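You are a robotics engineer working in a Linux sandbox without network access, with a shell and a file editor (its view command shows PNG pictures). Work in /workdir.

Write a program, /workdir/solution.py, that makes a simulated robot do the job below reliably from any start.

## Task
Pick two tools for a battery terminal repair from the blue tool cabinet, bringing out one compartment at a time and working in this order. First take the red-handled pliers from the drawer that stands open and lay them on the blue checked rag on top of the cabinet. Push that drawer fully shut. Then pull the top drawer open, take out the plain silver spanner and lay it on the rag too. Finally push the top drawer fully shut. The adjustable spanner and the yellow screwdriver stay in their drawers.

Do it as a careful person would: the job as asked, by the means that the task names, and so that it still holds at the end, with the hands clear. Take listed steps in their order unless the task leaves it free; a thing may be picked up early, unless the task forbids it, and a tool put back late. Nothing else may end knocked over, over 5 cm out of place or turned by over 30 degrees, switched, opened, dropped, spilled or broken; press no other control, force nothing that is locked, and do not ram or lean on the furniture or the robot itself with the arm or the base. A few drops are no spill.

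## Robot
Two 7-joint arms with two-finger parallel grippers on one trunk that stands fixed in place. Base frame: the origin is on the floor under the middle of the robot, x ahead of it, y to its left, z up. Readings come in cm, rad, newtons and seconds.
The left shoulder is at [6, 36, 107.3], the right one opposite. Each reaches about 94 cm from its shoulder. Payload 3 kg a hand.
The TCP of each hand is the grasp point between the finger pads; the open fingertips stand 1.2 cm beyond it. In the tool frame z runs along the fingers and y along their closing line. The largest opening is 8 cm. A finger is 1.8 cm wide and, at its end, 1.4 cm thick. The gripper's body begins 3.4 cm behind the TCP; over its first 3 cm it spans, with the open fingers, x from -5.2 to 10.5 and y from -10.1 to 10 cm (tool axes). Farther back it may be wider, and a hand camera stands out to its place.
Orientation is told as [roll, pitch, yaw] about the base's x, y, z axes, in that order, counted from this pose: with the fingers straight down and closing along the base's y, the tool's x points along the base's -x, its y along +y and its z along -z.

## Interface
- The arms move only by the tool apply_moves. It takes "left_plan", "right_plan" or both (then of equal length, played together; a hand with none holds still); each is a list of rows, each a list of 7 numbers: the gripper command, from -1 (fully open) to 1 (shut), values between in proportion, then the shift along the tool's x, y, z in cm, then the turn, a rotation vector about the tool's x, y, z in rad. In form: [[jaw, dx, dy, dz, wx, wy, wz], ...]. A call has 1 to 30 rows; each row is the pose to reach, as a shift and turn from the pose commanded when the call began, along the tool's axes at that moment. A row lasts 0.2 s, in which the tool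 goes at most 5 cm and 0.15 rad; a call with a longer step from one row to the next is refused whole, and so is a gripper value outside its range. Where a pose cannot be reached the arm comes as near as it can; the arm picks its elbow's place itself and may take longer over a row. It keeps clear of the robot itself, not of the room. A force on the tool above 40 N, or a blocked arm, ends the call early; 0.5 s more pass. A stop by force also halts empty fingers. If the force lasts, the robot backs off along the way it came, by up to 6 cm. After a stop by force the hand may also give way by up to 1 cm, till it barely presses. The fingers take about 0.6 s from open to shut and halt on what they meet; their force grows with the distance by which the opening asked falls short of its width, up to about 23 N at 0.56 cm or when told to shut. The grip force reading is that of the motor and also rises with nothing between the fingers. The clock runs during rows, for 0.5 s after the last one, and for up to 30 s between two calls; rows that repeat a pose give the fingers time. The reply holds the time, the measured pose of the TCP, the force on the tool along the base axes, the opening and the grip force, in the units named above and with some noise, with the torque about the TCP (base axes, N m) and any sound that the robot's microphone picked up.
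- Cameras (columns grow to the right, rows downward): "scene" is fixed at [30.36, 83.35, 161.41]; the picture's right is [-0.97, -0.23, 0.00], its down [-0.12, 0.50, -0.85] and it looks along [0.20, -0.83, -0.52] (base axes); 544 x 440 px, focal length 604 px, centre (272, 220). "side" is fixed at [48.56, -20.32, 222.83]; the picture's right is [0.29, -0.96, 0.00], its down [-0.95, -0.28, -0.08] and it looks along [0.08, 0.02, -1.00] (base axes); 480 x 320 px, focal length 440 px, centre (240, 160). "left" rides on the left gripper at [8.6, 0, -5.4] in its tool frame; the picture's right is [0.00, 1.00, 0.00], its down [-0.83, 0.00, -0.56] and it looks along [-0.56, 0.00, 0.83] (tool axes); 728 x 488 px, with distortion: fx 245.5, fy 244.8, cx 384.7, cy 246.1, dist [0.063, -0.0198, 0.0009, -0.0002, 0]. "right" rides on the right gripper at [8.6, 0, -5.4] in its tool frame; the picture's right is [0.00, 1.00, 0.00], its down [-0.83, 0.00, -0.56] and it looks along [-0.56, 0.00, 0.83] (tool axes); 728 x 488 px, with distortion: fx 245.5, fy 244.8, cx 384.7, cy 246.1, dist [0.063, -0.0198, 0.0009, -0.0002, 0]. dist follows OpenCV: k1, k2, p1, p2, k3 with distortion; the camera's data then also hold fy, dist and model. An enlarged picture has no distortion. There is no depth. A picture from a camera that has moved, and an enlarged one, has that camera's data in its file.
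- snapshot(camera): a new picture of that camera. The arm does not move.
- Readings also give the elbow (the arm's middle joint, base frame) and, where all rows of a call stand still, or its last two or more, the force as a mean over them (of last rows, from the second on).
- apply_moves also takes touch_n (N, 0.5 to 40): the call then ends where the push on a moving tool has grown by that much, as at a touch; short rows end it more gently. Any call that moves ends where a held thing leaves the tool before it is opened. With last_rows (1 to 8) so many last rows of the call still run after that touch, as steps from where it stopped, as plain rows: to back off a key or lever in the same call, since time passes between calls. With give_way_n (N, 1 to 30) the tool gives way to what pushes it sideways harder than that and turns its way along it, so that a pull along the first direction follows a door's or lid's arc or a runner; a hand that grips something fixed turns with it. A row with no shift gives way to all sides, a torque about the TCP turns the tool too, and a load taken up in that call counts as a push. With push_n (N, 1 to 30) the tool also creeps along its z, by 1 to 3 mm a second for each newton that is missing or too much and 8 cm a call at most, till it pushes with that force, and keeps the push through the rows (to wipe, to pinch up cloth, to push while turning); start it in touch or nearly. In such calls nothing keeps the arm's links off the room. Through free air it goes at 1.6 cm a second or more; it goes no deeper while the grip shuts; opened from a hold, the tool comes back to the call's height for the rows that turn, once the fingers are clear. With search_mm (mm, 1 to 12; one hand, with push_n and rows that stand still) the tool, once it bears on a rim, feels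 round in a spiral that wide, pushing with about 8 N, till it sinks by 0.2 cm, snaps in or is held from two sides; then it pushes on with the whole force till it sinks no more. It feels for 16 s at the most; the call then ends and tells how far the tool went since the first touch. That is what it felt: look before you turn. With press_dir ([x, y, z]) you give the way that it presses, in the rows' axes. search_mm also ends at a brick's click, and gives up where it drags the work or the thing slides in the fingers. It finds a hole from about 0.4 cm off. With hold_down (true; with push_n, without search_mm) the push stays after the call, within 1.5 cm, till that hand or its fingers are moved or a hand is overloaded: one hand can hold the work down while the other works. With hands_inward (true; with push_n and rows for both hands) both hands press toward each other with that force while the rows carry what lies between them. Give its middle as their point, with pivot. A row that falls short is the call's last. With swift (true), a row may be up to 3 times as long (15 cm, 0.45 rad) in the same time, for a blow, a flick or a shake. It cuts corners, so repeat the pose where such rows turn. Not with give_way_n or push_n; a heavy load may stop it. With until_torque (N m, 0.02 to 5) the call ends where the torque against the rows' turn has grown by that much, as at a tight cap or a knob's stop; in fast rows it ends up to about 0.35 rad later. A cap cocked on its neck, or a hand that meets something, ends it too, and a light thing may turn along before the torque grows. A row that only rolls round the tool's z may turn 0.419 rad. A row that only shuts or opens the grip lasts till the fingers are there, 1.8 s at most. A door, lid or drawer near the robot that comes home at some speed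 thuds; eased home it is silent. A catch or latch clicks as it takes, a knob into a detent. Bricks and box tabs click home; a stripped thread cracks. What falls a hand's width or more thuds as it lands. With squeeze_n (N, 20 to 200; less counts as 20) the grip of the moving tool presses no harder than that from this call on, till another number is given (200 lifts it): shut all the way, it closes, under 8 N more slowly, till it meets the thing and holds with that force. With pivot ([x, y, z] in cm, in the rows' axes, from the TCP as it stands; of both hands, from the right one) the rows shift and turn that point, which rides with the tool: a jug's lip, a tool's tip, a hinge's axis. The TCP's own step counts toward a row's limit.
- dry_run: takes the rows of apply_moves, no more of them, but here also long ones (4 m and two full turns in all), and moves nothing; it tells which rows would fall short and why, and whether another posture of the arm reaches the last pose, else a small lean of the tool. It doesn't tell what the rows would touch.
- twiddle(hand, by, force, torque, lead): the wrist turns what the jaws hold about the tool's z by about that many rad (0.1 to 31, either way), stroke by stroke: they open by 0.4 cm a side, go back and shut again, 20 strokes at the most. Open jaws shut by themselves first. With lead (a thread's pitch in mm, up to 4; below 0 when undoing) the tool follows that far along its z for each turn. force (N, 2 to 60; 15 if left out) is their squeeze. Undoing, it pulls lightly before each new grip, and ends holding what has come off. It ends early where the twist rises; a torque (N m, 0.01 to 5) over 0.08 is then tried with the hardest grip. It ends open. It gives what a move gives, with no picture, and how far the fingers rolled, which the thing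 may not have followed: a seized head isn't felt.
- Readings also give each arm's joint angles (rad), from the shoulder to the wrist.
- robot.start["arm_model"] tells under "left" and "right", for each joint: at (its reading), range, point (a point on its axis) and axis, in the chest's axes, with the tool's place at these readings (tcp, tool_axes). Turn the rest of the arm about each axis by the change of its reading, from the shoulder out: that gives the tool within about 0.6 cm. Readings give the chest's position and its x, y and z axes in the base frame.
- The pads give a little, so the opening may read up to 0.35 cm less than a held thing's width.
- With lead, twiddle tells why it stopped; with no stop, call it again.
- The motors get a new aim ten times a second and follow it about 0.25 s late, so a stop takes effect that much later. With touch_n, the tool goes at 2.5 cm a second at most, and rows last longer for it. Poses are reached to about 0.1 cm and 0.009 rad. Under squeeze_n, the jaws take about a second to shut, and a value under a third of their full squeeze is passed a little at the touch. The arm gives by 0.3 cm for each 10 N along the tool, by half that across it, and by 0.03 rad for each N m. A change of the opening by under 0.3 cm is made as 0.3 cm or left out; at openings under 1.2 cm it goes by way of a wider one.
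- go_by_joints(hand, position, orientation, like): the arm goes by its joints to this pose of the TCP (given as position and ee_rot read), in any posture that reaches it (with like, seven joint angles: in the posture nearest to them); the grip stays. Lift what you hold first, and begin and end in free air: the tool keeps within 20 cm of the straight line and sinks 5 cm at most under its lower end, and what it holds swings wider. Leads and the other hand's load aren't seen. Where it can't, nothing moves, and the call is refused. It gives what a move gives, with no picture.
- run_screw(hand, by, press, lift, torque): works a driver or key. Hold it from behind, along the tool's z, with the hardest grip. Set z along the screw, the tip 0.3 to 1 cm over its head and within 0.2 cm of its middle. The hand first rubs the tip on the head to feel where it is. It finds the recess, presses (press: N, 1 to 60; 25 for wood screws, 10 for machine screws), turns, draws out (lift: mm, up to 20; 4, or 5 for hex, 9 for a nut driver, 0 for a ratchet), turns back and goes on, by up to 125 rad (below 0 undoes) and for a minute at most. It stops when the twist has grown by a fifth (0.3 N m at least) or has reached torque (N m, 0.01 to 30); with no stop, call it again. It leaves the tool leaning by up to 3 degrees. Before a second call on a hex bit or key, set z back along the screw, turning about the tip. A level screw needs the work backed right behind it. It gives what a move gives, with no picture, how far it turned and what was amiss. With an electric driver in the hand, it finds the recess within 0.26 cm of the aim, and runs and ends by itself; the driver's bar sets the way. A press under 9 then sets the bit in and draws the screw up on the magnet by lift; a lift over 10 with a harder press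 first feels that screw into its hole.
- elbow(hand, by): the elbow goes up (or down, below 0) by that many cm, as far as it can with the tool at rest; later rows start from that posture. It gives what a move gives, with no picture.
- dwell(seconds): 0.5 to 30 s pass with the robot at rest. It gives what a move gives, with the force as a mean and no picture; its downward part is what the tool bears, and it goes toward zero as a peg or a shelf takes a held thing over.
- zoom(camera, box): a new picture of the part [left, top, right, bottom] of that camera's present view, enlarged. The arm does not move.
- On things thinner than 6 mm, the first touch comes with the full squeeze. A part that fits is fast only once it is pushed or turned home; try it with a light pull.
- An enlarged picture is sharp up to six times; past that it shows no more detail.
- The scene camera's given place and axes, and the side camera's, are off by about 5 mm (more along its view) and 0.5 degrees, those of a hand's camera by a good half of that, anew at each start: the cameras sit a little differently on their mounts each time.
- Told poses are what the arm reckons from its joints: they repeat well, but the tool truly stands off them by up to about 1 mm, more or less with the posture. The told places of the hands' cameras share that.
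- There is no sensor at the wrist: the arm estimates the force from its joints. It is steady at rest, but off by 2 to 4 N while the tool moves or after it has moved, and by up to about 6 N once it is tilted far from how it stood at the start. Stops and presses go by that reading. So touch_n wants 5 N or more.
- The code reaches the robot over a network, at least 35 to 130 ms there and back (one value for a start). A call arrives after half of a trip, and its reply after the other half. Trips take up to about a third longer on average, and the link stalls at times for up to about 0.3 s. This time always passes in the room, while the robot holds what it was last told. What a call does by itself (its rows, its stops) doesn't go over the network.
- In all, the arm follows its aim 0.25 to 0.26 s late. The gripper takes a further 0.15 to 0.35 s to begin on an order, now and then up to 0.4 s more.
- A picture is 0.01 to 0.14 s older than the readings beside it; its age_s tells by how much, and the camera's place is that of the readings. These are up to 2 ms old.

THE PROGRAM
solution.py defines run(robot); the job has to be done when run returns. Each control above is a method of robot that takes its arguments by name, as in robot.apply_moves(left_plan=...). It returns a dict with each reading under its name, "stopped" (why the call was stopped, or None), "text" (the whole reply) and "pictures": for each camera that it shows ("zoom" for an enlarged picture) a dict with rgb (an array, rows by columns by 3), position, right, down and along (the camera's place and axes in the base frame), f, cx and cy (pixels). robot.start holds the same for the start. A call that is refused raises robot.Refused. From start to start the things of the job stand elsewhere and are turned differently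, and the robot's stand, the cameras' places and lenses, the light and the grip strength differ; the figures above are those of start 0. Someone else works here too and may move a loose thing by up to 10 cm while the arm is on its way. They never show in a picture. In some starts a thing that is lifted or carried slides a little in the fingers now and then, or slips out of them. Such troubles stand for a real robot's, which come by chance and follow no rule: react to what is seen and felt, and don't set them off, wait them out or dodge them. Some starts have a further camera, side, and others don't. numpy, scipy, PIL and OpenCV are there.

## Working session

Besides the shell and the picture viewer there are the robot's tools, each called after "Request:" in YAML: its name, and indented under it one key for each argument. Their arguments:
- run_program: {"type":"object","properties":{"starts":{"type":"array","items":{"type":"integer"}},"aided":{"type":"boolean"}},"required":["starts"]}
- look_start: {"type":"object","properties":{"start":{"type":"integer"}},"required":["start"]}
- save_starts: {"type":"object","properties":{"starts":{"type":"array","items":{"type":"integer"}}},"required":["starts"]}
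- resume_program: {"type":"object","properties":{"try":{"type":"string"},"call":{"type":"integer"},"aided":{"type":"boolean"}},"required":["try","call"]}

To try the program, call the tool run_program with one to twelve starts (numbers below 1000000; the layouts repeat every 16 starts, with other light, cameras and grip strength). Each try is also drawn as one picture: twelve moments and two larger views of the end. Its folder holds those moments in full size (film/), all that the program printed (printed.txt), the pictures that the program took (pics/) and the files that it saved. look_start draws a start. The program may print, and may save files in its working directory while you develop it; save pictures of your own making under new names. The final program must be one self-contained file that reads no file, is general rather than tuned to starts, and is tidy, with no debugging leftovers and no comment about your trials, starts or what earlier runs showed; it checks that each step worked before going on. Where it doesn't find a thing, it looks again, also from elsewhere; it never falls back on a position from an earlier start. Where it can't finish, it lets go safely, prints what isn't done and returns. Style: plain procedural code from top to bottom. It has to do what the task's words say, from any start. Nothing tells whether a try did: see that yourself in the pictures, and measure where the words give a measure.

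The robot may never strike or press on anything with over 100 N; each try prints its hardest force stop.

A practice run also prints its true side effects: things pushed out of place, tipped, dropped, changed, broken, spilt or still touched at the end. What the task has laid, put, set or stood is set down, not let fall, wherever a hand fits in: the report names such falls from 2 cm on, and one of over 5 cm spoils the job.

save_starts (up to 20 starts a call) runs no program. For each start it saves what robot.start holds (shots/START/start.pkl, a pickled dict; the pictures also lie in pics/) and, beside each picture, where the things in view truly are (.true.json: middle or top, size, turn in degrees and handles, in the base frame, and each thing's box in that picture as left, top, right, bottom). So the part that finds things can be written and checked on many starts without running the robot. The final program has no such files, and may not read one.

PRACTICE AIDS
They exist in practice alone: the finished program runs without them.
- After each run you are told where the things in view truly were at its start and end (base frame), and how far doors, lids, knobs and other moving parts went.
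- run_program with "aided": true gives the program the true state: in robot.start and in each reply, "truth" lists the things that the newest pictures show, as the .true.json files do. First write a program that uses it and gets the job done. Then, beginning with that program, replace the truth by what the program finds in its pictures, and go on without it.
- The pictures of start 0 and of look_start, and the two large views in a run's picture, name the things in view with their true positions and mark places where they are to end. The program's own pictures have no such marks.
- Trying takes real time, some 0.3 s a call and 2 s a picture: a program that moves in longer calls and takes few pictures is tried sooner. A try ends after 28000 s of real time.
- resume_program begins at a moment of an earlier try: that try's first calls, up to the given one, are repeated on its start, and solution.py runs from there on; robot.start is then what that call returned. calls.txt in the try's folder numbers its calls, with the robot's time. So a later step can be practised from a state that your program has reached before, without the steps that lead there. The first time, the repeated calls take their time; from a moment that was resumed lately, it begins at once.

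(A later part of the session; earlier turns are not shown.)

```bash
cd /workdir; cat src/1_model.py src/2_see.py
```

```text
"""Bring the pliers and the spanner from the tool cabinet onto the rag, one drawer at a time.

Lengths are in cm and angles in rad. Once the cabinet is found, all places are in its own frame:
x runs into the cabinet, y to the left and z up, from the floor under the middle of a shut handle.
The dict `job` carries the robot, its last readings and all that has been seen so far.
"""
from functools import partial
from itertools import product

import cv2
import numpy as np
from scipy.optimize import least_squares
from scipy.spatial.transform import Rotation

# The cabinet. Drawer 0 is the top one and drawer 1 the one under it.
LIP_X, FRONT_X, BACK_X, HALF_WIDTH = -0.2, 3.2, 49.0, 34.0
MAT_Z, RAG_Z, RIM_Z, RIM = 95.9, 96.45, 96.9, 0.82
HANDLE_Z, FLOOR_Z = (92.85, 82.05), (83.75, 72.95)
HANDLE_HALF, LIP_HEIGHT, PANEL, DRAWER_HALF, WIDE_OPEN = 29.1, 2.6, 1.6, 29.4, 37.1
DRAWER_NAME = ("top drawer", "second drawer")
TOP = "top of the cabinet"
EDGE_X = {0: FRONT_X, 1: LIP_X, TOP: np.inf}
RAG_HALF = 12.0

# Each tool in its own frame, u along it and v to either side. "paint" lists strokes (u0, v0, u1, v1,
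# radius) by colour; "grips" lists (u, width there, doubt), the doubt growing with the distance from the
# balance point; "rakes" lists places (u, v) of the TCP at which one or both open fingers, in line with
# the tool, get behind it; "backs" lists places (u, v, height) on it that a fingertip can press on;
# "spreads" are the angles by which each half may stand open round the joint.
TOOLS = {
    "pliers": dict(
        half=(8.7, 2.7), height=1.7, opening=8.0, spreads=(0, 0.12, 0.24),
        grips=[(0.3, 4.7, 0), (-1.8, 5.1, 0.3), (-4.0, 5.4, 2), (4.8, 2.5, 3), (-6.5, 5.4, 4)],
        rakes=[(0, 4.0), (-2.5, 4.0), (10, 2.6), (-9, 0)],
        backs=[(4.2, 0, 1.3), (-3.5, 2.05, 1.3), (-3.5, -2.05, 1.3)],
        paint=dict(red=[(-7.8, 2.05, -3.5, 2.05, 0.65), (-3.5, 2.05, 1.0, 1.55, 0.65)],
                   steel=[(4.2, 0, 7.6, 0, 1.15)])),
    "spanner": dict(
        half=(8.8, 1.5), height=1.0, opening=5.0, spreads=(0,),
        grips=[(0.3, 1.3, 0), (-2.0, 1.2, 0.3), (2.5, 1.4, 0.3), (-4.2, 1.2, 2), (4.2, 1.5, 2),
               (-7.2, 2.6, 5), (7.2, 2.6, 5)],
        rakes=[(0, 2.1), (-1.5, 2.1), (1.5, 2.2), (-10.3, 2.1), (10.3, 2.2)],
        backs=[(u, 0, 0.6) for u in (-5.5, -2.5, 0, 2.5, 5.5)],
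        paint=dict(steel=[(-6.4, 0, 3.0, 0, 0.6), (3.0, 0, 6.2, 0, 0.75),
                          (6.9, 0.8, 8.1, 1.0, 0.5), (-7.2, 0.7, -8.1, 0.7, 0.25)])),
    "adjustable spanner": dict(
        half=(10.4, 2.8), height=1.6, spreads=(0,),
        paint=dict(steel=[(-9.4, 0, 4.0, 0, 1.0), (6.2, 0, 7.5, 0, 2.4)])),
    "screwdriver": dict(
        half=(10.7, 1.8), height=3.2, spreads=(0,),
        paint=dict(yellow=[(-10.0, 0, -10.0, 0.9, 0.7), (-1.3, 0, -1.3, 0.2, 1.25)],
                   steel=[(0.5, 0, 8.8, 0, 0.3)])),
}
JOINT_U = 3.7
STAYS_IN = ("screwdriver", "adjustable spanner")

# The robot. Boxes are (x0, x1, y0, y1, z0, z1); those of its stand are in the base frame.
HANDS = ("right", "left")
DOWN = np.diag([-1.0, 1.0, -1.0])
STAND = np.array([(-23, 18, -53, 53, 0, 74), (-18, -10, -4, 4, 0, 200),
                  (-9, 14, 28, 44, 74, 114), (-9, 14, -44, -28, 74, 114)], float)
ARM_LENGTH, WRIST_BACK, WRIST_SIDE = 71.7, 20.7, 8.8
ARM_BALLS = 10
CAMERA_AT = np.array([8.7, 0.0, -5.4])
VIEW_SLANT = 0.36
FULL_WIDTH = 8.0
LIKELY_POSTURES = (-1.5, -1.0, -1.2, 1.0, -2.2, 0.6, -3.3), (1.5, 1.0, 1.2, 2.7, 2.2, 2.8, 1.8)
QUARTERS = np.arange(4) * np.pi / 2
LEANS = [(tilt, 0) for tilt in (0, 0.18, 0.33)] + [(tilt, np.pi) for tilt in (0, 0.2, 0.35, 0.47, 0.58)]
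DEEP_LEANS = [(0.43, 0), (0.52, 0), (0.85, np.pi)]
CARRY_HEIGHT = 3.5
STOPOVER = 6.0
FAIR_FIT, SURE_FIT = 0.33, 0.55
LEAST_GAP = 0.3
SHUT_WITHIN = 0.9


# ---------------------------------------------------------------- geometry

def turn(axis, angle):
    """Rotation matrices about a unit axis, one for each angle."""
    k = np.cross(np.eye(3), axis)
    angle = np.asarray(angle, float)[..., None, None]
    return np.eye(3) + np.sin(angle) * k + (1 - np.cos(angle)) * (k @ k)


def yawed(angle):
    return turn((0, 0, 1), angle)


def wrap(angle):
    return (angle + np.pi) % (2 * np.pi) - np.pi


def attitude(heading, tilt, spin):
    """Tool axes with the fingers tilted from straight down toward a heading and spun about their own line.
    The camera trails with no spin and leads with half a turn."""
    return Rotation.from_euler("zyz", (spin, -tilt, heading)).as_matrix() @ DOWN


def station(position, axes):
    """A pose as one array: the tool's three axes and then the TCP, as columns."""
    return np.column_stack([axes, position])


def shifted(pose, shift):
    return station(pose[:, 3] + shift, pose[:, :3])


def steps_between(start, end, length, angle):
    """Even steps from one pose up to another, of at most this length and angle; also for stacks of poses."""
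    shift = end[..., 3:] - start[..., 3:]
    twist = Rotation.from_matrix(end[..., :3] @ np.swapaxes(start[..., :3], -1, -2)).as_rotvec()
    count = int(max(np.linalg.norm(shift, axis=-2).max() / length, np.linalg.norm(twist, axis=-1).max() / angle)) + 1
    return [np.concatenate([Rotation.from_rotvec(twist * part).as_matrix() @ start[..., :3],
                            start[..., 3:] + shift * part], -1) for part in np.arange(1, count + 1) / count]


def leading_tip(axes, way):
    """From the TCP to the spot of the shut fingertips that stands out most along a direction."""
    return axes @ ((0.9, 1.3, 1.2) * np.clip(8 * (np.asarray(way, float) @ axes), (-1, -1, 1), 1))


def outline(name, place):
    """Points (x, y) round a tool that lies at a place (x, y, yaw, spread)."""
    u, v = TOOLS[name]["half"]
    points = np.array(list(product(np.linspace(-u, u, 7), (-v, v))))
    return place[:2] + points @ yawed(place[2])[:2, :2].T


def inside(points, place, half):
    """By how much points lie inside a rectangle of these half sides at a place (x, y, yaw)."""
    return np.min(half - abs((points[..., :2] - place[:2]) @ yawed(place[2])[:2, :2]), -1)


def to_base(job, points):
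    return np.asarray(points, float) @ job["axes"].T + job["origin"]


def to_cabinet(job, points):
    return (np.asarray(points, float) - job["origin"]) @ job["axes"]


def surface(where):
    return RAG_Z if where == TOP else FLOOR_Z[where]


def drawer_front(job, drawer):
    """The x of the inner face of a drawer's front."""
    return FRONT_X + PANEL - job["opened"][drawer]


def room_boxes(opened):
    """The cabinet with its drawers out by these lengths, the two walls and the bench with its things."""
    boxes = [(FRONT_X, BACK_X, -HALF_WIDTH, HALF_WIDTH, HANDLE_Z[0], MAT_Z),
             (FRONT_X, FRONT_X + RIM, -HALF_WIDTH, HALF_WIDTH, HANDLE_Z[0], RIM_Z),
             (FRONT_X, BACK_X, DRAWER_HALF, HALF_WIDTH, 0, RIM_Z),
             (FRONT_X, BACK_X, -HALF_WIDTH, -DRAWER_HALF, 0, RIM_Z),
             (LIP_X, BACK_X, -HALF_WIDTH, HALF_WIDTH, 0, FLOOR_Z[1] - 1.4),
             (-150, 70, -70, -45, 0, 250), (50.5, 70, -70, 150, 0, 250),
             (-45, 50, 43, 150, 0, 80), (-5, 50, 48, 150, 0, 105)]
    for out, high, floor in zip(opened, HANDLE_Z, FLOOR_Z):
        front, low = FRONT_X - out, floor - 1.3
        boxes += [(LIP_X - out, front, -HANDLE_HALF, HANDLE_HALF, high - LIP_HEIGHT, high),
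                  (front, front + PANEL, -31.3, 31.3, low, high + 0.1),
                  (front, 5, DRAWER_HALF, 30.5, low, high - 2.1),
                  (front, 5, -30.5, -DRAWER_HALF, low, high - 2.1),
                  (front, front + 41, -30, 30, low, floor)]
    return np.array(boxes, float)


def obstacles(job, opened):
    """The room's boxes, and a row of small ones over each tool that is to be left alone."""
    boxes = list(room_boxes(opened))
    for name, (where, place) in job["lying"].items():
        (u, v), floor = TOOLS[name]["half"], surface(where)
        for along in np.linspace(v - u, u - v, 7):
            x, y = place[0] + along * np.cos(place[2]), place[1] + along * np.sin(place[2])
            boxes.append((x - v, x + v, y - v, y + v, floor, floor + TOOLS[name]["height"] + 0.6))
    return np.array(boxes)


def box_gap(points, boxes):
    """Distance of each point from the nearest box, below zero inside one."""
    x, y, z = np.moveaxis(points, -1, 0).astype(np.float32)
    gap = np.full(x.shape, 99, np.float32)
    for x0, x1, y0, y1, z0, z1 in boxes.astype(np.float32):
        d = np.maximum(x0 - x, x - x1), np.maximum(y0 - y, y - y1), np.maximum(z0 - z, z - z1)
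        outside = np.sqrt(sum(np.maximum(k, 0) ** 2 for k in d))
        gap = np.minimum(gap, outside + np.minimum(np.maximum(np.maximum(d[0], d[1]), d[2]), 0))
    return gap


def ball_gap(points, balls):
    """Distance of each point from the nearest of the balls (x, y, z, radius)."""
    gap = np.full(points.shape[:-1], 99.0)
    for ball in balls:
        gap = np.minimum(gap, np.linalg.norm(points - ball[:3], axis=-1) - ball[3])
    return gap


# ---------------------------------------------------------------- the arm's model

def forward(job, hand, q):
    """TCP, tool axes, and a point and the axis of each joint, for each row of joint angles."""
    model = job["model"][hand]
    rot, shift = job["axes"].T[None], to_cabinet(job, job["chest"])[None]
    points, axes = [], []
    for j in range(7):
        axis, point = np.array(model["axis"][j]), np.array(model["point"][j])
        axis = axis / np.linalg.norm(axis)
        at = rot @ point + shift
        rot = rot @ turn(axis, q[:, j] - model["at"][j])
        shift = at - rot @ point
        points.append(rot @ point + shift)
        axes.append(rot @ axis)
    tool = rot @ Rotation.from_matrix(model["tool_axes"]).as_matrix()
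    return rot @ model["tcp"] + shift, tool, np.stack(points, 1), np.stack(axes, 1)


def joint_range(job, hand):
    """The joints' limits, less a margin; the elbow also keeps short of full stretch."""
    low, high = np.array(job["model"][hand]["range"]).T
    low[3] = 0.45
    return low + 0.13, high - 0.13


def inverse(job, hand, poses, q, steps):
    """Joint angles near q that reach the poses, and by how much each one misses."""
    low, high = joint_range(job, hand)
    for step in range(steps + 1):
        tcp, tool, points, hinges = forward(job, hand, q)
        twist = Rotation.from_matrix(poses[..., :3] @ tool.transpose(0, 2, 1)).as_rotvec()
        error = np.concatenate([(poses[..., 3] - tcp) / 30, twist], 1)[..., None]
        miss = 30 * np.linalg.norm(error, axis=(1, 2))
        if step == steps or miss.max() < 0.02:
            return q, miss
        jacobian = np.concatenate([np.cross(hinges, tcp[:, None] - points) / 30, hinges], 2)
        pull = (jacobian @ error)[..., 0]
        jacobian[((q <= low) & (pull < 0)) | ((q >= high) & (pull > 0))] = 0
        damped = jacobian.transpose(0, 2, 1) @ jacobian + 0.002 * np.eye(6)
        change = (jacobian @ np.linalg.solve(damped, error))[..., 0]
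        q = np.clip(q + change / np.maximum(1, abs(change).max(1, keepdims=True) / 0.4), low, high)


def shoulder(job, hand):
    return to_cabinet(job, job["chest"] + job["model"][hand]["point"][1])


def within_reach(job, hand, poses):
    """For each pose, whether the wrist would lie within the arm's length."""
    span = poses[..., 3] - WRIST_BACK * poses[..., 2] - shoulder(job, hand)
    along = np.sum(span * poses[..., 2], -1)
    across = np.sqrt(np.sum(span ** 2, -1) - along ** 2)
    return np.hypot(along, across - WRIST_SIDE) < ARM_LENGTH


def hand_balls(width):
    """Balls in the tool frame that cover wrist, gripper and camera. The fingers' ones come last and
    stop short of the tips, so that a touch that is meant does not count as a collision."""
    balls = [(x, y, -4.6, 1.2) for x in (-0.9, 0.9) for y in np.linspace(-8.9, 8.9, 9)]
    balls += [(0, y, -7.8, 2.8) for y in np.linspace(-7.5, 7.5, 5)] + [(0, y, -12.5, 3.5) for y in (-6.8, 6.8)]
    balls += [(-4.2, y, z, 1.25) for y in (-1, 1) for z in (-5.8, -6.9)] + [(9.3, 0, -6.5, 2.0), (6, 0, -8, 1.2)]
    balls += [(0, 0, z, 4.8) for z in (-14, -17.5, -21, -24.5)]
    balls += [(0, s * (width / 2 + out), z, 1.0) for out, z in ((1.6, -2.8), (0.9, -1.0)) for s in (-1, 1)]
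    return np.array(balls, float)


def robot_balls(job, hand, q, carried):
    """Centres and radii of the balls that cover one arm's links and, after them, the carried ones."""
    tcp, tool, points, hinges = forward(job, hand, q)
    root, upper, elbow, wrist = points[:, 1], points[:, 2], points[:, 3], points[:, 5]
    forearm = 38.4 * hinges[:, 4] * np.sign(np.sum(hinges[:, 4] * (wrist - elbow), 1, keepdims=True))
    links = [root + part * (upper - root) for part in (0.5, 0.8)]
    links += [elbow + side * hinges[:, 3] for side in (-6, 6)]
    links += [wrist - part * forearm for part in (0.85, 0.6)]
    links += [wrist - part * forearm + side * hinges[:, 5] for part in (0.3, 0) for side in (-6.5, 6.5)]
    centres = np.concatenate([np.stack(links, 1), tcp[:, None] + carried[..., :3] @ tool.transpose(0, 2, 1)], 1)
    return centres, np.r_[7, 7, 6.5, 6.5, 6.5, 6.5, 5, 5, 5.5, 5.5, carried[:, 3]]


def joints(job, hand):
    return np.array(job["now"][hand + "_joint angles"], float)


def hand_pose(job, hand):
    axes = Rotation.from_euler("xyz", job["now"][hand + "_ee_rot"]).as_matrix() @ DOWN
    return station(to_cabinet(job, job["now"][hand + "_position"]), job["axes"].T @ axes)


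def standing_balls(job, hand):
    """The balls (x, y, z, radius) of an arm as it stands now, with its fingertips."""
    width = job["now"][hand + "_width"]
    tips = [(0, s * (width / 2 + 0.7), 0.3, 1.2) for s in (-1, 1)]
    centres, radii = robot_balls(job, hand, joints(job, hand)[None], np.r_[hand_balls(width), tips])
    return np.c_[centres[0], radii]


def other(hand):
    return HANDS[1 - HANDS.index(hand)]


def clearance(job, hand, q, boxes, width):
    """For each posture, the room left round the hand, or round the links less a margin for them."""
    centres, radii = robot_balls(job, hand, q.reshape(-1, 7), hand_balls(width))
    gap = box_gap(centres, boxes) - radii
    gap[:, :ARM_BALLS] -= 1.5
    own = np.minimum(box_gap(to_base(job, centres[:, 4:]), STAND),
                     ball_gap(centres[:, 4:], standing_balls(job, other(hand))[np.r_[:ARM_BALLS, 28:45]]))
    upper_arm = np.linalg.norm(centres[:, ARM_BALLS:, None] - centres[:, None, :2], axis=-1).min(2) - 7
    own[:, ARM_BALLS - 4:] = np.minimum(own[:, ARM_BALLS - 4:], upper_arm)
    return np.minimum(gap.min(1), (own - radii[4:]).min(1) - 1.5).reshape(q.shape[:-1])


# ---------------------------------------------------------------- seeing

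def project(view, points):
    """Pixels (column, row) of points, and whether each one lies in the picture."""
    x, y, depth = np.moveaxis((points - view["at"]) @ view["axes"], -1, 0)
    x, y = x / np.maximum(depth, 0.1), y / np.maximum(depth, 0.1)
    k1, k2, p1, p2, k3 = view.get("dist", np.zeros(5))
    r = x * x + y * y
    stretch = 1 + r * (k1 + r * (k2 + r * k3))
    column = view["cx"] + view["f"] * (x * stretch + 2 * p1 * x * y + p2 * (r + 2 * x * x))
    row = view["cy"] + view.get("fy", view["f"]) * (y * stretch + p1 * (r + 2 * y * y) + 2 * p2 * x * y)
    rows, columns = view["rgb"].shape[:2]
    shown = (depth > 1) & (r < 3) & (column > 2) & (column < columns - 2) & (row > 2) & (row < rows - 2)
    return np.stack([column, row], -1) - 0.5, shown


def sample(image, pixels):
    pixels = np.clip(pixels, -1e4, 1e4).astype(np.float32)
    return cv2.remap(image, pixels[..., 0], pixels[..., 1], cv2.INTER_LINEAR)


def make_view(job, camera, picture):
    """A picture with its camera's corrected place in the cabinet's frame, and the arms as they stood."""
    axes = job["axes"].T @ np.array([picture["right"], picture["down"], picture["along"]], float).T
    at = to_cabinet(job, picture["position"])
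    error = job["mount"].get(camera, np.zeros(6))
    balls = np.concatenate([standing_balls(job, hand) for hand in HANDS])
    balls = balls[np.linalg.norm(balls[:, :3] - at, axis=1) > balls[:, 3] + 2.8]
    return dict(picture, camera=camera, rgb=np.asarray(picture["rgb"], np.float32), balls=balls,
                at=at + axes @ error[:3], axes=axes @ Rotation.from_rotvec(error[3:]).as_matrix())


def take_view(job, camera):
    return make_view(job, camera, job["robot"].snapshot(camera=camera)["pictures"][camera])


def in_sight(view, points, boxes):
    """Whether each point is in the picture and hidden neither by a box nor by an arm."""
    rays = (points - view["at"]).astype(np.float32)
    length = np.linalg.norm(rays, axis=-1)
    rays = rays / length[..., None] + 1e-9
    clear = project(view, points)[1]
    for box in boxes:
        a, b = (box[0::2] - view["at"]) / rays, (box[1::2] - view["at"]) / rays
        enter, leave = np.minimum(a, b).max(-1), np.maximum(a, b).min(-1)
        clear &= (enter > leave) | (leave < 0) | (enter > length - 0.3)
    for ball in view["balls"]:
        along = rays @ (ball[:3] - view["at"])
        beside = np.sum((ball[:3] - view["at"]) ** 2) - along ** 2
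        clear &= (along < 0) | (along > length) | (beside > (ball[3] + 0.6) ** 2)
    return clear


def top_view(view, bounds, z, scale, boxes):
    """The picture laid out on a level plane, rows along x and columns along y, and what of it is seen."""
    x, y = np.meshgrid(np.arange(*bounds[:2], 1 / scale), np.arange(*bounds[2:], 1 / scale), indexing="ij")
    points = np.stack([x, y, np.full(x.shape, z)], -1)
    return sample(view["rgb"], project(view, points)[0]), in_sight(view, points, boxes), points


def ramp(value, low, high):
    return np.clip((value - low) / (high - low), 0, 1)


def blueness(rgb):
    return (rgb[..., 2] - rgb[..., 0]) / (rgb[..., 2] + rgb[..., 0] + 30)


def match(layers, kernels_at, shapes, scale, bounds, favour=0):
    """The place (x, y, angle, ...) at which the kernels of a shape best fit the layers, and the fit there."""
    best = (-np.inf, None)
    for shape in map(np.atleast_1d, shapes):
        fit = sum(cv2.filter2D(layer.astype(np.float32), -1, kernel.astype(np.float32), borderType=cv2.BORDER_CONSTANT)
                  for layer, kernel in zip(layers, kernels_at(*shape))) + favour
        row, column = np.unravel_index(fit.argmax(), fit.shape)
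        if fit[row, column] > best[0]:
            best = (float(fit[row, column]), np.r_[bounds[0] + row / scale, bounds[2] + column / scale, shape])
    return best[1], best[0]


def kernel_grid(reach, scale, angle):
    """The coordinates, along and across a turned shape, of a square kernel's cells."""
    steps = np.arange(-round(reach * scale), round(reach * scale) + 1) / scale
    x, y = np.meshgrid(steps, steps, indexing="ij")
    return x * np.cos(angle) + y * np.sin(angle), y * np.cos(angle) - x * np.sin(angle)


def contrast_kernel(distance, band):
    """Weights that give a shape's inside less a band round it, from the signed distance to its outline."""
    within, around = ramp(distance, 0.1, -0.1), ramp(distance, 0.1, 0.3) * (distance < band)
    return 1.1 * within / within.sum() - 0.9 * around / around.sum()


def rough_cabinet(job, pictures):
    """The cabinet's (x, y, yaw) in the base frame from its dark top, its blue rim and the top handle."""
    bounds, middle = (-10, 160, -130, 130), (FRONT_X + BACK_X) / 2
    layers = [0, 0, 0]
    for camera, picture in pictures.items():
        view = make_view(job, camera, picture)
        rgb, seen, _ = top_view(view, bounds, RIM_Z, 1, [])
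        blue, bright = ramp(blueness(rgb), 0.1, 0.25), ramp(rgb.mean(-1), 80, 120)
        layers[0] += seen * (np.maximum(1 - bright, blue) - 0.7)
        layers[1] += seen * blue * (1 - bright)
        rgb, seen, _ = top_view(view, bounds, HANDLE_Z[0], 1, [])
        layers[2] += seen * ramp(rgb.mean(-1), 60, 110)

    def kernels_at(angle):
        u, v = kernel_grid(42, 1, angle)
        edge = np.maximum(abs(u) - (BACK_X - middle), abs(v) - HALF_WIDTH)
        mat, rim, within = edge < -2, ramp(abs(edge + 0.3), 1.5, 0.5), abs(edge + 3) < 1
        handle = np.maximum(abs(u + middle - 1) - 2, abs(v) - HANDLE_HALF) < 0
        return mat / mat.sum(), 2 * (rim / rim.sum() - within / within.sum()), 0.3 * handle / handle.sum()

    (x, y, yaw), _ = match(layers, kernels_at, np.radians(np.arange(-100, 101, 2)), 1, bounds)
    return np.array([x - middle * np.cos(yaw), y - middle * np.sin(yaw), yaw])


def rim_edges(at):
    """Points on the borders of the blue rim and of the top handle, as a camera at this place sees them,
    each with a step toward its blue side."""
    sides = [((-1, 0), -FRONT_X), ((1, 0), BACK_X), ((0, -1), HALF_WIDTH), ((0, 1), HALF_WIDTH)]
    points, steps = [], []
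    for (nx, ny), far in sides:
        out = np.array([nx, ny, 0.0])
        line = np.outer(np.linspace(-28, 28, 24), (0, 1, 0)) if nx else np.outer(np.linspace(7, 44, 16), (1, 0, 0))
        borders = [(far - RIM, MAT_Z if at @ out < far - RIM else RIM_Z, 1)]
        if at @ out < far:
            borders.append((far, RIM_Z, -1))
        elif nx < 0:
            borders.append((far, HANDLE_Z[0], -1))
        for offset, z, side in borders:
            points.append(line + offset * out + (0, 0, z))
            steps.append(np.tile(side * out, (len(line), 1)))
    return np.concatenate(points), np.concatenate(steps)


def measure_edges(view, search):
    """Rim points, the pixels at which their edges are found and the edges' normals in the picture."""
    points, steps = rim_edges(view["at"])
    pixels = project(view, points)[0]
    run = project(view, points + 0.1 * np.cross(steps, (0, 0, 1)))[0] - pixels
    normals = run[:, ::-1] * (1, -1) / (np.linalg.norm(run, axis=1, keepdims=True) + 1e-9)
    normals *= np.sign(np.sum(normals * (project(view, points + 0.1 * steps)[0] - pixels), 1))[:, None]
    offsets = np.arange(-search, search + 0.01, 0.2)
    lines = pixels[:, None] + normals[:, None] * offsets[:, None]
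    rgb = cv2.GaussianBlur(view["rgb"], (0, 0), 0.7)
    blue = rgb[..., 2] - rgb[..., 0]
    rise = sample(blue, lines + 0.8 * normals[:, None]) - sample(blue, lines - 0.8 * normals[:, None])
    best = rise.argmax(1)
    good = (rise.max(1) > 7) & (best > 0) & (best < len(offsets) - 1) & in_sight(view, points, [])
    return points[good], lines[np.arange(len(best)), best][good], normals[good]


def set_frame(job, place):
    job["origin"], job["axes"] = np.array([place[0], place[1], 0]), yawed(place[2])


def fit_cabinet(job, pictures):
    """Fits the cabinet's frame and each camera's small error to the pictures. Tells whether it held."""
    set_frame(job, np.zeros(3))
    job["mount"] = {}
    guess = np.r_[rough_cabinet(job, pictures), np.zeros(6 * len(pictures))]
    doubt = np.concatenate([np.repeat((0.3, 0.005) if camera in HANDS else (0.5, 0.009), 3) for camera in pictures])
    unit = np.r_[1, 1, 0.02, doubt]

    def adopt(values):
        set_frame(job, values[:3])
        job["mount"] = dict(zip(pictures, values[3:].reshape(-1, 6)))

    def misses(values):
        """Pixels by which the edges are missed if the cabinet and the cameras are shifted to these values."""
        result = []
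        for view, edge, old, new in zip(views, edges, guess[3:].reshape(-1, 6), values[3:].reshape(-1, 6)):
            moved = dict(view, at=view["at"] + view["axes"] @ (new - old)[:3],
                         axes=view["axes"] @ Rotation.from_rotvec((new - old)[3:]).as_matrix())
            points = to_cabinet(job, edge[0] @ yawed(values[2]).T + (values[0], values[1], 0))
            result.append(np.sum((project(moved, points)[0] - edge[1]) * edge[2], 1))
        return np.concatenate(result)

    for search in (12, 7, 4, 3):
        adopt(guess)
        views = [make_view(job, camera, picture) for camera, picture in pictures.items()]
        edges = [measure_edges(view, search) for view in views]
        if sum(len(edge[0]) for edge in edges) < 80:
            return False
        found = least_squares(lambda v: np.r_[np.arcsinh(2 * misses(v)) / 2, v[3:] / doubt], guess, x_scale=unit).x
        fitting = np.concatenate([edge[0] for edge in edges])[abs(misses(found)) < 1]
        guess = found
    adopt(guess)
    return len(fitting) > 80 and np.sum(abs(fitting[:, 1]) > 31) > 12 and np.sum(fitting[:, 0] < 5) > 20


def measure_drawer(job, views, drawer):
    """How far a drawer stands out, from the line where its bright handle meets the blue; None if unseen."""
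    out = np.arange(-2.5, 39, 0.1)
    x, y = np.meshgrid(FRONT_X - out, np.linspace(-26, 26, 27), indexing="ij")
    line = np.stack([x, y, np.full(x.shape, HANDLE_Z[drawer])], -1)
    above = room_boxes((job["opened"][0], 0))
    above = above[above[:, 4] > HANDLE_Z[drawer] - 0.1]
    votes, count = 0, 0
    for view in views:
        handle, behind = (sample(view["rgb"], project(view, line + (step, 0, 0))[0]) for step in (-0.6, 0.6))
        seen = in_sight(view, np.minimum(line + (0.4, 0, 0), (FRONT_X, 99, 99)), above)
        step = ramp(blueness(behind) - blueness(handle), 0, 0.3) * ramp(handle[..., 0] - behind[..., 0], 0, 40)
        votes, count = votes + np.sum(step * seen, 1), count + np.sum(seen, 1)
    fit = votes / np.maximum(count, 12)
    if fit.max() < 0.25:
        return None
    near = abs(out - out[np.argmax(fit > max(0.22, 0.45 * fit.max()))] - 0.6) < 1.5
    weight = np.maximum(fit - 0.5 * fit[near].max(), 0) * near
    return max(0.0, float(out @ weight / weight.sum()))


def find_rag(job, views):
    """Updates the rag's (x, y, yaw) from the views. Tells whether enough of it was seen."""
    bounds, layer, count = (FRONT_X + RIM + 0.4, BACK_X - RIM - 0.4, -31.8, 31.8), 0, 0
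    for view in views:
        rgb, seen, _ = top_view(view, bounds, RAG_Z, 2, [])
        cloth = ramp(cv2.blur(rgb[..., 2], (3, 3)), 70, 100) * ramp(cv2.blur(blueness(rgb), (5, 5)), 0.03, 0.1)
        layer, count = layer + seen * (cloth - 0.5), count + seen

    def kernels_at(angle):
        u, v = kernel_grid(21, 2, angle)
        edge = np.maximum(abs(u), abs(v)) - RAG_HALF
        return [(ramp(edge, 0.3, -0.3) * 2 - 1) * (edge < 3) * 2 / np.sum(edge < 3)]

    place, fit = match([layer / np.maximum(count, 1)], kernels_at, np.radians(np.arange(-45, 45, 3)), 2, bounds)
    if fit > 0.55:
        job["rag"] = place
    return fit > 0.55


def on_rag(job, points):
    return inside(points, job["rag"], RAG_HALF)


def colour_layers(rgb, seen, cloth):
    """How red, yellow and steel-like a surface looks, from -0.5 to 0.5, and 0 where it is not seen.
    `cloth` tells by how much each cell lies inside the rag, where steel is what is bright but not blue."""
    r, g, b = np.moveaxis(rgb, -1, 0)
    red = ramp((r - np.maximum(g, b)) / (r + 15), 0.15, 0.35)
    yellow = ramp((np.minimum(r, g) - b) / (r + 15), 0.15, 0.3)
    grey, bare = rgb.mean(-1), seen & (cloth < -1)
    total, share = (cv2.GaussianBlur(np.float32(layer), (0, 0), 16) for layer in (grey * bare, bare))
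    ground = cv2.medianBlur(np.where(bare, grey, (total + 50e-5) / (share + 1e-5)).astype(np.uint8), 33)
    steel = ramp((grey + 6) / (ground + 6.0), 1.15, 1.6)
    if bare.any() and np.any(seen & (cloth > 0)):
        weave = cv2.medianBlur(blueness(rgb), 3)
        weave -= np.median(weave[bare])
        plain = ramp(weave / max(0.05, np.median(weave[seen & (cloth > 0)])), 0.6, 0.3)
        steel = np.where(cloth > -4, cv2.morphologyEx(steel * plain, cv2.MORPH_OPEN, np.ones((3, 3))), steel)
    steel = steel * (1 - np.maximum(red, yellow))
    return {colour: seen * (layer - 0.5) for colour, layer in dict(red=red, yellow=yellow, steel=steel).items()}


def find_tool(job, view, name, where, expected=None):
    """A tool's place (x, y, yaw, spread) in a drawer or on the top, and how well it fits there, from 0 to 1.
    A place far from the expected one has to fit clearly better."""
    tool, scale = TOOLS[name], 4
    if where == TOP:
        bounds = (FRONT_X + RIM + 0.3, BACK_X - RIM - 0.3, -32, 32)
    else:
        front = drawer_front(job, where)
        bounds = (front + 0.3, min(front + 39, 16), -DRAWER_HALF + 0.3, DRAWER_HALF - 0.3)
    walls = room_boxes(job["opened"]) + (-0.6, 0.6, -0.6, 0.6, 0, 0)
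    rgb, seen, points = top_view(view, bounds, surface(where) + 0.6 * tool["height"], scale, walls)
    for beside, (spot, place) in job["lying"].items():
        if beside != name and spot == where:
            seen &= inside(points, place, TOOLS[beside]["half"]) < 0
    colours = colour_layers(rgb, seen, on_rag(job, points) if where == TOP else np.full(seen.shape, -9))
    layers = [colours[colour] for colour in tool["paint"]]
    shares = (1.0,) if len(layers) == 1 else (0.75, 0.25)

    def kernels_at(angle, spread):
        u, v = kernel_grid(tool["half"][0] + 2, scale, angle)
        v = abs(v) - spread * abs(u - JOINT_U)
        kernels = []
        for share, strokes in zip(shares, tool["paint"].values()):
            distance = np.inf
            for u0, v0, u1, v1, radius in strokes:
                t = np.clip(((u - u0) * (u1 - u0) + (v - v0) * (v1 - v0)) / ((u1 - u0) ** 2 + (v1 - v0) ** 2), 0, 1)
                distance = np.minimum(distance, np.hypot(u - u0 - t * (u1 - u0), v - v0 - t * (v1 - v0)) - radius)
            kernels.append(share * contrast_kernel(distance, 1.3))
        return kernels

    favour = 0 if expected is None else -0.15 * (np.linalg.norm(points[..., :2] - expected[:2], axis=-1) > 2.5)
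    angles = np.radians(np.arange(0, 360, 4))
    for _ in range(2):
        place, fit = match(layers, kernels_at, product(angles, tool["spreads"]), scale, bounds, favour)
        angles = place[2] + np.radians(np.arange(-3, 4))
    return place, fit
```

```bash
cd /workdir; cat src/3_plan.py src/4_move.py
```

```text
# ---------------------------------------------------------------- planning

def rehearse(job, options, width, openings):
    """Follows the options' ways with the arm's model from several postures. Gives the least cost, its
    option and its first posture. `openings` tells how far the drawers stand out at each station."""
    hand, seeds = job["hand"], 8
    low, high = joint_range(job, hand)
    ways = np.repeat([option["way"] for option in options], seeds, 0)
    q = job["dice"].uniform(*LIKELY_POSTURES, (len(ways), 7))
    q[::seeds] = joints(job, hand)
    first, miss = inverse(job, hand, ways[:, 0], q, 25)
    cost = np.repeat([option["cost"] for option in options], seeds) + 0.12 * abs(first - joints(job, hand)).sum(1)
    q, slack = first.copy(), np.full(len(ways), 9.0)
    gap = clearance(job, hand, q, obstacles(job, openings[0]), width) - 1.5
    alive = np.flatnonzero((miss < 0.1) & (gap > 0))
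    for k in range(1, ways.shape[1]):
        if len(alive) == 0:
            break
        steps = steps_between(ways[:, k - 1], ways[:, k], 5, 0.25)
        for poses, opened in zip(steps, np.linspace(openings[k - 1], openings[k], len(steps) + 1)[1:]):
            new, miss = inverse(job, hand, poses[alive], q[alive], 6)
            swing = abs(new - q[alive])
            q[alive] = new
            cost[alive] += 0.12 * swing.sum(1) + np.maximum(swing.max(1) - 0.3, 0) * 4
            gap[alive] = np.minimum(gap[alive], clearance(job, hand, new, obstacles(job, opened), width))
            slack[alive] = np.minimum(slack[alive], np.minimum(new - low, high - new).min(1))
            alive = alive[(miss < 0.15) & (gap[alive] > LEAST_GAP) & (swing.max(1) < 0.7)]
            if len(alive) == 0:
                break
    if len(alive) == 0:
        return np.inf, None, None
    cost += 2 * np.maximum(1.2 - gap, 0) + 4 * np.maximum(0.25 - slack, 0)
    best = alive[cost[alive].argmin()]
    return cost[best], options[best // seeds], first[best]


def choose(job, options, width, openings=None):
    """The best option that the working arm can carry out, with its first posture; None if there is none."""
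    if not options:
        return None
    ways, balls = np.array([option["way"] for option in options]), hand_balls(width)
    openings = openings or [job["opened"]] * ways.shape[1]
    fair = within_reach(job, job["hand"], ways).all(1)
    for k, opened in enumerate(openings):
        centres = ways[fair, k, None, :, 3] + balls[:, :3] @ ways[fair, k, :, :3].transpose(0, 2, 1)
        fair[fair] = np.all(box_gap(centres, obstacles(job, opened)) > balls[:, 3] + LEAST_GAP, 1)
    options = sorted((options[k] for k in np.flatnonzero(fair)), key=lambda option: option["cost"])
    least, chosen = np.inf, None
    for first in range(0, len(options), 100):
        batch = options[first:first + 100]
        if batch[0]["cost"] + 2.5 > least:
            break
        cost, option, posture = rehearse(job, batch, width, openings)
        if cost < least:
            least, chosen = cost, dict(option, posture=posture, opening=width)
    return chosen


def look_options(target, slant, side):
    """Poses from which the hand's camera looks at a point, best with this slant and from this side."""
    options = []
    for heading, lean, distance, spin in product(np.arange(-1.2, 1.21, 0.3), (-0.15, 0, 0.2, 0.4), (35, 42), (0, np.pi)):
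        axes = attitude(heading, slant + lean - np.cos(spin) * VIEW_SLANT, spin)
        camera = target - distance * attitude(heading, slant + lean, 0)[:, 2]
        cost = 2 * abs(heading - side) + 4 * abs(lean) + 0.1 * (distance - 35)
        options.append(dict(cost=cost, way=[station(camera - axes @ CAMERA_AT, axes)]))
    return options


def push_options(job, drawer, target):
    """Ways for the shut fingertips to move a drawer: in by its handle, or out from behind its front."""
    out = job["opened"][drawer]
    if target < out:
        way, face, tilts = 1, LIP_X, [(0.2, 0.7), (0.5, 0.8), (0.8, 0.8), (0.8, 1.2), (1.2, 1.2), (1.5, 1.5)]
    else:
        way, face, tilts = -1, FRONT_X + PANEL, [(0, 0), (-0.25, -0.25)]
    options = []
    for y, heading, (tilt0, tilt1), spin in product(range(-20, 21, 8), np.arange(-0.9, 0.91, 0.3), tilts, QUARTERS):
        start, end = (station((face - x, y, HANDLE_Z[drawer] - 1.3) - leading_tip(axes, (way, 0, 0)), axes)
                      for x, axes in ((out, attitude(heading, tilt0, spin)), (target, attitude(heading, tilt1, spin))))
        near, off = shifted(start, (-2.5 * way, 0, 0)), shifted(end, (-4 * way, 0, 0))
        options.append(dict(cost=0.02 * abs(y) + 0.5 * abs(heading) + 0.5 * (tilt1 - tilt0), way=[
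            shifted(near, (0, 0, 9)), near, start, end, off, shifted(off, (-4 * way, 0, 8))]))
    return options


def pull_options(job, target):
    """Ways to pinch the top drawer's handle from above and below, and to pull it out this far."""
    options = []
    for y, heading, spin in product(range(-20, 21, 5), np.arange(-0.45, 0.46, 0.15), QUARTERS[1::2]):
        axes = attitude(heading, np.pi / 2, spin)
        shut = np.array([FRONT_X - 0.5 - leading_tip(axes, (1, 0, 0))[0], y, HANDLE_Z[0] - 0.8])
        start, end = (station(shut - (x, 0, 0), axes) for x in (job["opened"][0], target))
        off = shifted(end, (-5, 0, 0))
        options.append(dict(cost=0.02 * abs(y) + 2 * abs(heading), way=[
            shifted(start, (-8, 0, 0)), start, end, off, shifted(off, (0, 0, 10))]))
    return options


def resting_places(job, name):
    """Places (x, y, yaw) for a tool, each with a cost: side by side on the rag and pointing away from
    the arm, or as a stopover on the bare top."""
    away = job["rag"][:2] - shoulder(job, job["hand"])[:2]
    yaw = min(job["rag"][2] + QUARTERS, key=lambda angle: abs(wrap(angle - np.arctan2(away[1], away[0]))))
    along, across = yawed(yaw)[:2, :2].T
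    across = across * np.sign(across @ away)
    others = [outline(tool, place) for tool, (where, place) in job["lying"].items() if where == TOP]
    places = []
    for depth, lane in product((-4.5, -3.4, -2.3, 0), np.arange(-8, 8.1, 1.5)):
        place = np.r_[job["rag"][:2] + depth * along + lane * across, yaw]
        margin = on_rag(job, outline(name, place)).min()
        cost = 0.12 * abs(lane - (4.5 if others else -5)) + 0.3 * max(2.5 - margin, 0) + 1.2 * max(0.8 - margin, 0)
        if margin > -1.5 and (others or abs(lane) > 1.5):
            places.append((cost, place))
    for y in range(-27, 28, 6):
        place = np.array([FRONT_X + 12.5, y, 0])
        if on_rag(job, outline(name, place)).max() < -1.5:
            places.append((STOPOVER + 0.02 * abs(y - shoulder(job, job["hand"])[1]), place))
    return sorted((entry for entry in places if all(
        np.linalg.norm(outline(name, entry[1])[:, None] - points, axis=-1).min() > 3 for points in others)),
        key=lambda entry: entry[0])


def grips_at(name, place):
    """The grips (u, width, doubt) at which the tool, spread as it is, fits between the open fingers."""
    return [grip for grip in TOOLS[name]["grips"] if grip[1] + 2 * place[3] * abs(grip[0] - JOINT_U) < FULL_WIDTH - 1.2]


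def grasp_at(place, floor, hold):
    """The pose of a hold on a tool that lies at a place, with the fingertips just off the surface."""
    axes = attitude(place[2] + hold["facing"], hold["tilt"], hold["spin"])
    spot = place[:2] + yawed(place[2])[:2, :2] @ (hold["u"], hold["v"])
    return station(np.r_[spot, floor + 0.1 - leading_tip(axes, (0, 0, -1))[2]], axes)


def way_down(where, grasp):
    """The stations of the hand's way down to a tool, round the edge over its drawer, by their names."""
    balls = hand_balls(FULL_WIDTH)
    near = shifted(grasp, (0, 0, 2.3))
    ready = shifted(near, -6 * grasp[:, 2])
    ready[0, 3] = min(ready[0, 3], EDGE_X[where] - 2 - np.max(balls[:, :3] @ grasp[0, :3] + balls[:, 3]))
    return dict(entry=shifted(ready, (0, 0, max(RAG_Z - 3.5 - surface(where), 1))), ready=ready, near=near, grasp=grasp)


def carry_way(name, where, hold, goal, place):
    """The stations of a pick, a carry round the edge over the drawer and a set-down."""
    grasp, laid = grasp_at(place, surface(where), hold), grasp_at(goal - (0, 0, hold["facing"]), RAG_Z, hold)
    way, over = way_down(where, grasp), shifted(laid, (0, 0, CARRY_HEIGHT))
    balls = hand_balls(FULL_WIDTH)
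    lead = max(np.max(balls[:, :3] @ grasp[0, :3] + balls[:, 3]) + grasp[0, 3], outline(name, place)[:, 0].max())
    back, rise = min(EDGE_X[where] - 2 - lead, 0), over[2, 3] - grasp[2, 3]
    high = shifted(grasp, (back, 0, rise))
    return dict(way, lifted=way["near"], clear=shifted(grasp, (back, 0, min(rise, 5))), high=high,
                turned=station(high[:, 3], laid[:, :3]), over=over, laid=laid, off=over,
                gone=shifted(over, -6 * laid[:, 2]))


def carry_options(job, name, where, place):
    """Ways to bring a tool to the rag, or to a stopover, with the hand leaning the same at both ends."""
    goals, options = resting_places(job, name), []
    room_behind = np.inf if where == TOP else outline(name, place)[:, 0].min() - drawer_front(job, where)
    for (u, width, doubt), facing, (tilt, spin) in product(grips_at(name, place), (0, np.pi), LEANS):
        hold = dict(u=u, v=0, width=width, doubt=doubt, facing=facing, tilt=tilt, spin=spin)
        reached = [(cost, goal) for cost, goal in goals if within_reach(
            job, job["hand"], grasp_at(goal - (0, 0, facing), RAG_Z + CARRY_HEIGHT + 1, hold))]
        tried = [entry for entry in reached if entry[0] < STOPOVER][:8:2]
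        for cost, goal in tried + [entry for entry in reached if entry[0] >= STOPOVER][:2]:
            plan = partial(carry_way, name, where, hold, goal)
            way = plan(place)
            if way["grasp"][0, 3] - way["clear"][0, 3] < max(room_behind - 0.5, 0.1):
                options.append(dict(cost=cost + doubt + 1.5 * tilt, hold=hold, plan=plan, way=list(way.values())))
    return options


def slide_way(where, hold, shift, place):
    way = way_down(where, grasp_at(place, surface(where) + hold["above"], hold))
    moved = shifted(way["grasp"], (*shift, 0))
    return dict(way, moved=moved, off=shifted(moved, (0, 0, 3.5)))


def cramping(job, name, where, start, shift):
    """The room that a hand lacks round a tool once that is shifted along its drawer's floor; inf if the
    tool would run into something on its way."""
    boxes = obstacles(job, job["opened"])
    path = outline(name, start) + np.linspace((0, 0), shift, 4)[:, None]
    gaps = box_gap(np.insert(path, 2, surface(where) + 1.5, -1), boxes).min(1)
    x, y = start[:2] + shift
    room = [x - drawer_front(job, where), EDGE_X[where] - x, DRAWER_HALF - abs(y)]
    room += [8.5 - inside(np.array([x, y]), place, TOOLS[beside]["half"])
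             for beside, (spot, place) in job["lying"].items() if spot == where]
    return np.maximum(14 - np.array(room), 0).sum() if gaps.min() > min(gaps[0], 0.6) - 0.1 else np.inf


def slide_options(job, name, where, place):
    """Ways to slide a tool that lies too near a wall into the open: pinched wherever the fingers get at
    it, also off their middle, raked sideways by the open fingers, or dragged under one fingertip."""
    normal, moves = yawed(place[2])[:2, 1], []
    now = cramping(job, name, where, place, np.zeros(2))

    def best_shifts(offset):
        ends = [(cramping(job, name, where, place, offset * normal + shift) + 0.05 * np.hypot(*shift), shift)
                for shift in product((-10, -6, -3, 0, 3, 6), (-10, -6, -3, 0, 3, 6, 10))]
        return [(lack, shift) for lack, shift in sorted(ends)[:6:2] if lack < now - 1]

    for (u, width, doubt), side in product(grips_at(name, place), (0, -1, 1)):
        v = side * max((FULL_WIDTH - width) / 2 - place[3] * abs(u - JOINT_U) - 0.8, 0)
        moves += [(dict(u=u, v=v, width=width, above=0), 0, LEANS, shift, lack + 0.2 * doubt + 0.5 * abs(v))
                  for lack, shift in best_shifts(v)]
    for (u, v), side, stroke in product(TOOLS[name]["rakes"], (-1, 1), (3, 6, 9)):
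        lack = cramping(job, name, where, place, -side * stroke * normal)
        spot = dict(u=u, v=side * v * (1 + 2 * place[3]), width=0, above=0)
        if lack < now - 1:
            moves.append((spot, np.pi / 2, LEANS + DEEP_LEANS, -side * (stroke + 1) * normal, lack + 1 + 0.4 * abs(u)))
    for (lack, shift), (u, v, height), finger, skew in product(
            best_shifts(0)[:1], TOOLS[name]["backs"], (-4.7, 4.7), np.arange(-0.9, 0.91, 0.225)):
        v += np.sign(v) * place[3] * abs(u - JOINT_U)
        spot = dict(u=u + finger * np.cos(skew), v=v + finger * np.sin(skew), width=0, above=height)
        moves.append((spot, np.pi / 2 + skew, DEEP_LEANS, shift, lack + 5 + 0.2 * abs(u)))
    options = []
    for spot, across, leans, shift, cost in moves:
        for facing, (tilt, spin) in product((across, across + np.pi), leans):
            hold = dict(spot, facing=facing, tilt=tilt, spin=spin)
            plan = partial(slide_way, where, hold, shift)
            options.append(dict(cost=cost + 1.5 * tilt, hold=hold, plan=plan, way=list(plan(place).values())))
    return options


def choose_hold(job, options, width, failed):
    """The best of the carries or slides in which the open fingertips come down clear of the walls and of
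    other tools. A hold costs more for each time that it has failed."""
    corners = np.array(list(product((-0.9, 0.9), (-width / 2 - 1.4, width / 2 + 1.4), (1.2,), (1,))))
    grasps = np.reshape([option["way"][3] for option in options], (-1, 3, 4))
    room = box_gap(corners @ grasps.transpose(0, 2, 1) + (0, 0, 0.5), obstacles(job, job["opened"])).min(1)
    return choose(job, [dict(option, cost=option["cost"] + 0.8 * failed.count(option["hold"]))
                        for option, gap in zip(options, room) if gap > 0.4], width)


# ---------------------------------------------------------------- moving

def jaw_for(width):
    return float(np.clip(1 - 2 * width / FULL_WIDTH, -1, 1))


def play(job, start, poses, **settings):
    """Takes the working hand through poses that are reckoned from `start`. Tells whether it went unstopped."""
    for first in range(0, len(poses), 30):
        rows = [[job["jaw"], *((pose[:, 3] - start[:, 3]) @ start[:, :3]).tolist(),
                 *Rotation.from_matrix(start[:, :3].T @ pose[:, :3]).as_rotvec().tolist()]
                for pose in poses[first:first + 30]]
        job["now"] = job["robot"].apply_moves(**{job["hand"] + "_plan": rows}, **settings)
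        if job["now"]["stopped"]:
            return False
        start = poses[first:first + 30][-1]
    return True


def glide(job, stations, pace=2.0, **settings):
    """Goes straight from station to station, `pace` cm a row. Tells whether the hand came to the last one."""
    poses = [hand_pose(job, job["hand"])]
    for target in stations:
        poses += steps_between(poses[-1], target, pace, 0.1)
    return play(job, poses[0], poses[1:] + poses[-1:], **settings) and distance_to(job, stations[-1]) < 1.5


def nudge(job, shift, pace, **settings):
    """Shifts the hand from where it was last told to be, so that a load on it does not add up."""
    start = hand_pose(job, job["hand"])
    return play(job, start, steps_between(start, shifted(start, shift), pace, 0.1), **settings)


def set_jaws(job, width, **settings):
    job["jaw"] = jaw_for(width)
    start = hand_pose(job, job["hand"])
    return play(job, start, [start] * 6, **settings)


def distance_to(job, target):
    return np.linalg.norm(hand_pose(job, job["hand"])[:, 3] - target[:, 3])


def holds(job):
    """Whether the fingers, told to shut, are kept apart by something."""
    return job["jaw"] == 1 and job["now"][job["hand"] + "_width"] > 0.5


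def travel(job, hand, goal):
    """Takes an arm through free air to a posture, by the shortest bend of its way that keeps clear."""
    start, width = joints(job, hand), job["now"][hand + "_width"]
    if abs(goal - start).max() < 0.02:
        return
    parts = np.linspace(0, 1, 25)[:, None]
    bends = job["dice"].normal(size=(300, 1, 7)) * np.linspace(0, 0.7, 300)[:, None, None]
    paths = np.clip(start + parts * (goal - start) + np.minimum(np.minimum(parts, 1 - parts) * 3, 1) * bends,
                    *(np.array(job["model"][hand]["range"]).T + ((0.05,), (-0.05,))))
    gaps = clearance(job, hand, paths, obstacles(job, job["opened"]), width)
    wanted = np.minimum(np.minimum(gaps[0, 0] + 12 * parts, gaps[0, -1] + 12 * (1 - parts)) - 0.3, 3).T
    short = np.maximum(wanted - gaps, 0).max(1)
    best = np.argmin(np.linalg.norm(np.diff(paths, axis=1), axis=2).sum(1) + 3 * short)
    if short[best] > 1.5:
        raise RuntimeError("the arm has no free way")
    for leg in np.stack([paths[best, :-1:8], paths[best, 8::8]], 1) if best else [(start, goal)]:
        for q in np.linspace(*leg, int(abs(leg[1] - leg[0]).max() / 0.8) + 2)[1:]:
            tcp, axes, _, _ = forward(job, hand, q[None])
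            job["now"] = job["robot"].go_by_joints(
                hand=hand, position=to_base(job, tcp[0]).tolist(), like=q.tolist(),
                orientation=Rotation.from_matrix(job["axes"] @ axes[0] @ DOWN).as_euler("xyz").tolist())
            if job["now"]["stopped"]:
                raise RuntimeError("the arm met something on its way")


def withdraw(job):
    """Takes the hand from wherever it was stopped, round the top handle, up into free air."""
    here = hand_pose(job, job["hand"])
    back = shifted(here, -4 * here[:, 2])
    if back[2, 3] < RIM_Z + 1 and here[0, 3] < 12:
        back = shifted(back, (min(LIP_X - 13 - back[0, 3], 0), 0, 1))
    glide(job, [shifted(here, -4 * here[:, 2]), back, shifted(back, (0, 0, max(RIM_Z + 7 - back[2, 3], 0)))], touch_n=15)


def park(job, hand):
    """Folds an arm upright, turned well away from the cabinet and from the walls."""
    postures = np.array([(swing, -0.6, 0, 2.2, 0, 1.55, 0) for swing in np.arange(-0.9, 0.91, 0.15)])
    tcp = forward(job, hand, postures)[0]
    room = clearance(job, hand, postures, room_boxes((WIDE_OPEN, WIDE_OPEN)), FULL_WIDTH)
    apart = np.linalg.norm(tcp[:, :2] - (-10, 0), axis=1)
    travel(job, hand, postures[np.argmax(np.minimum(room, 5) + 0.1 * np.minimum(apart, 56) - 0.1 * abs(postures[:, 0]))])
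```

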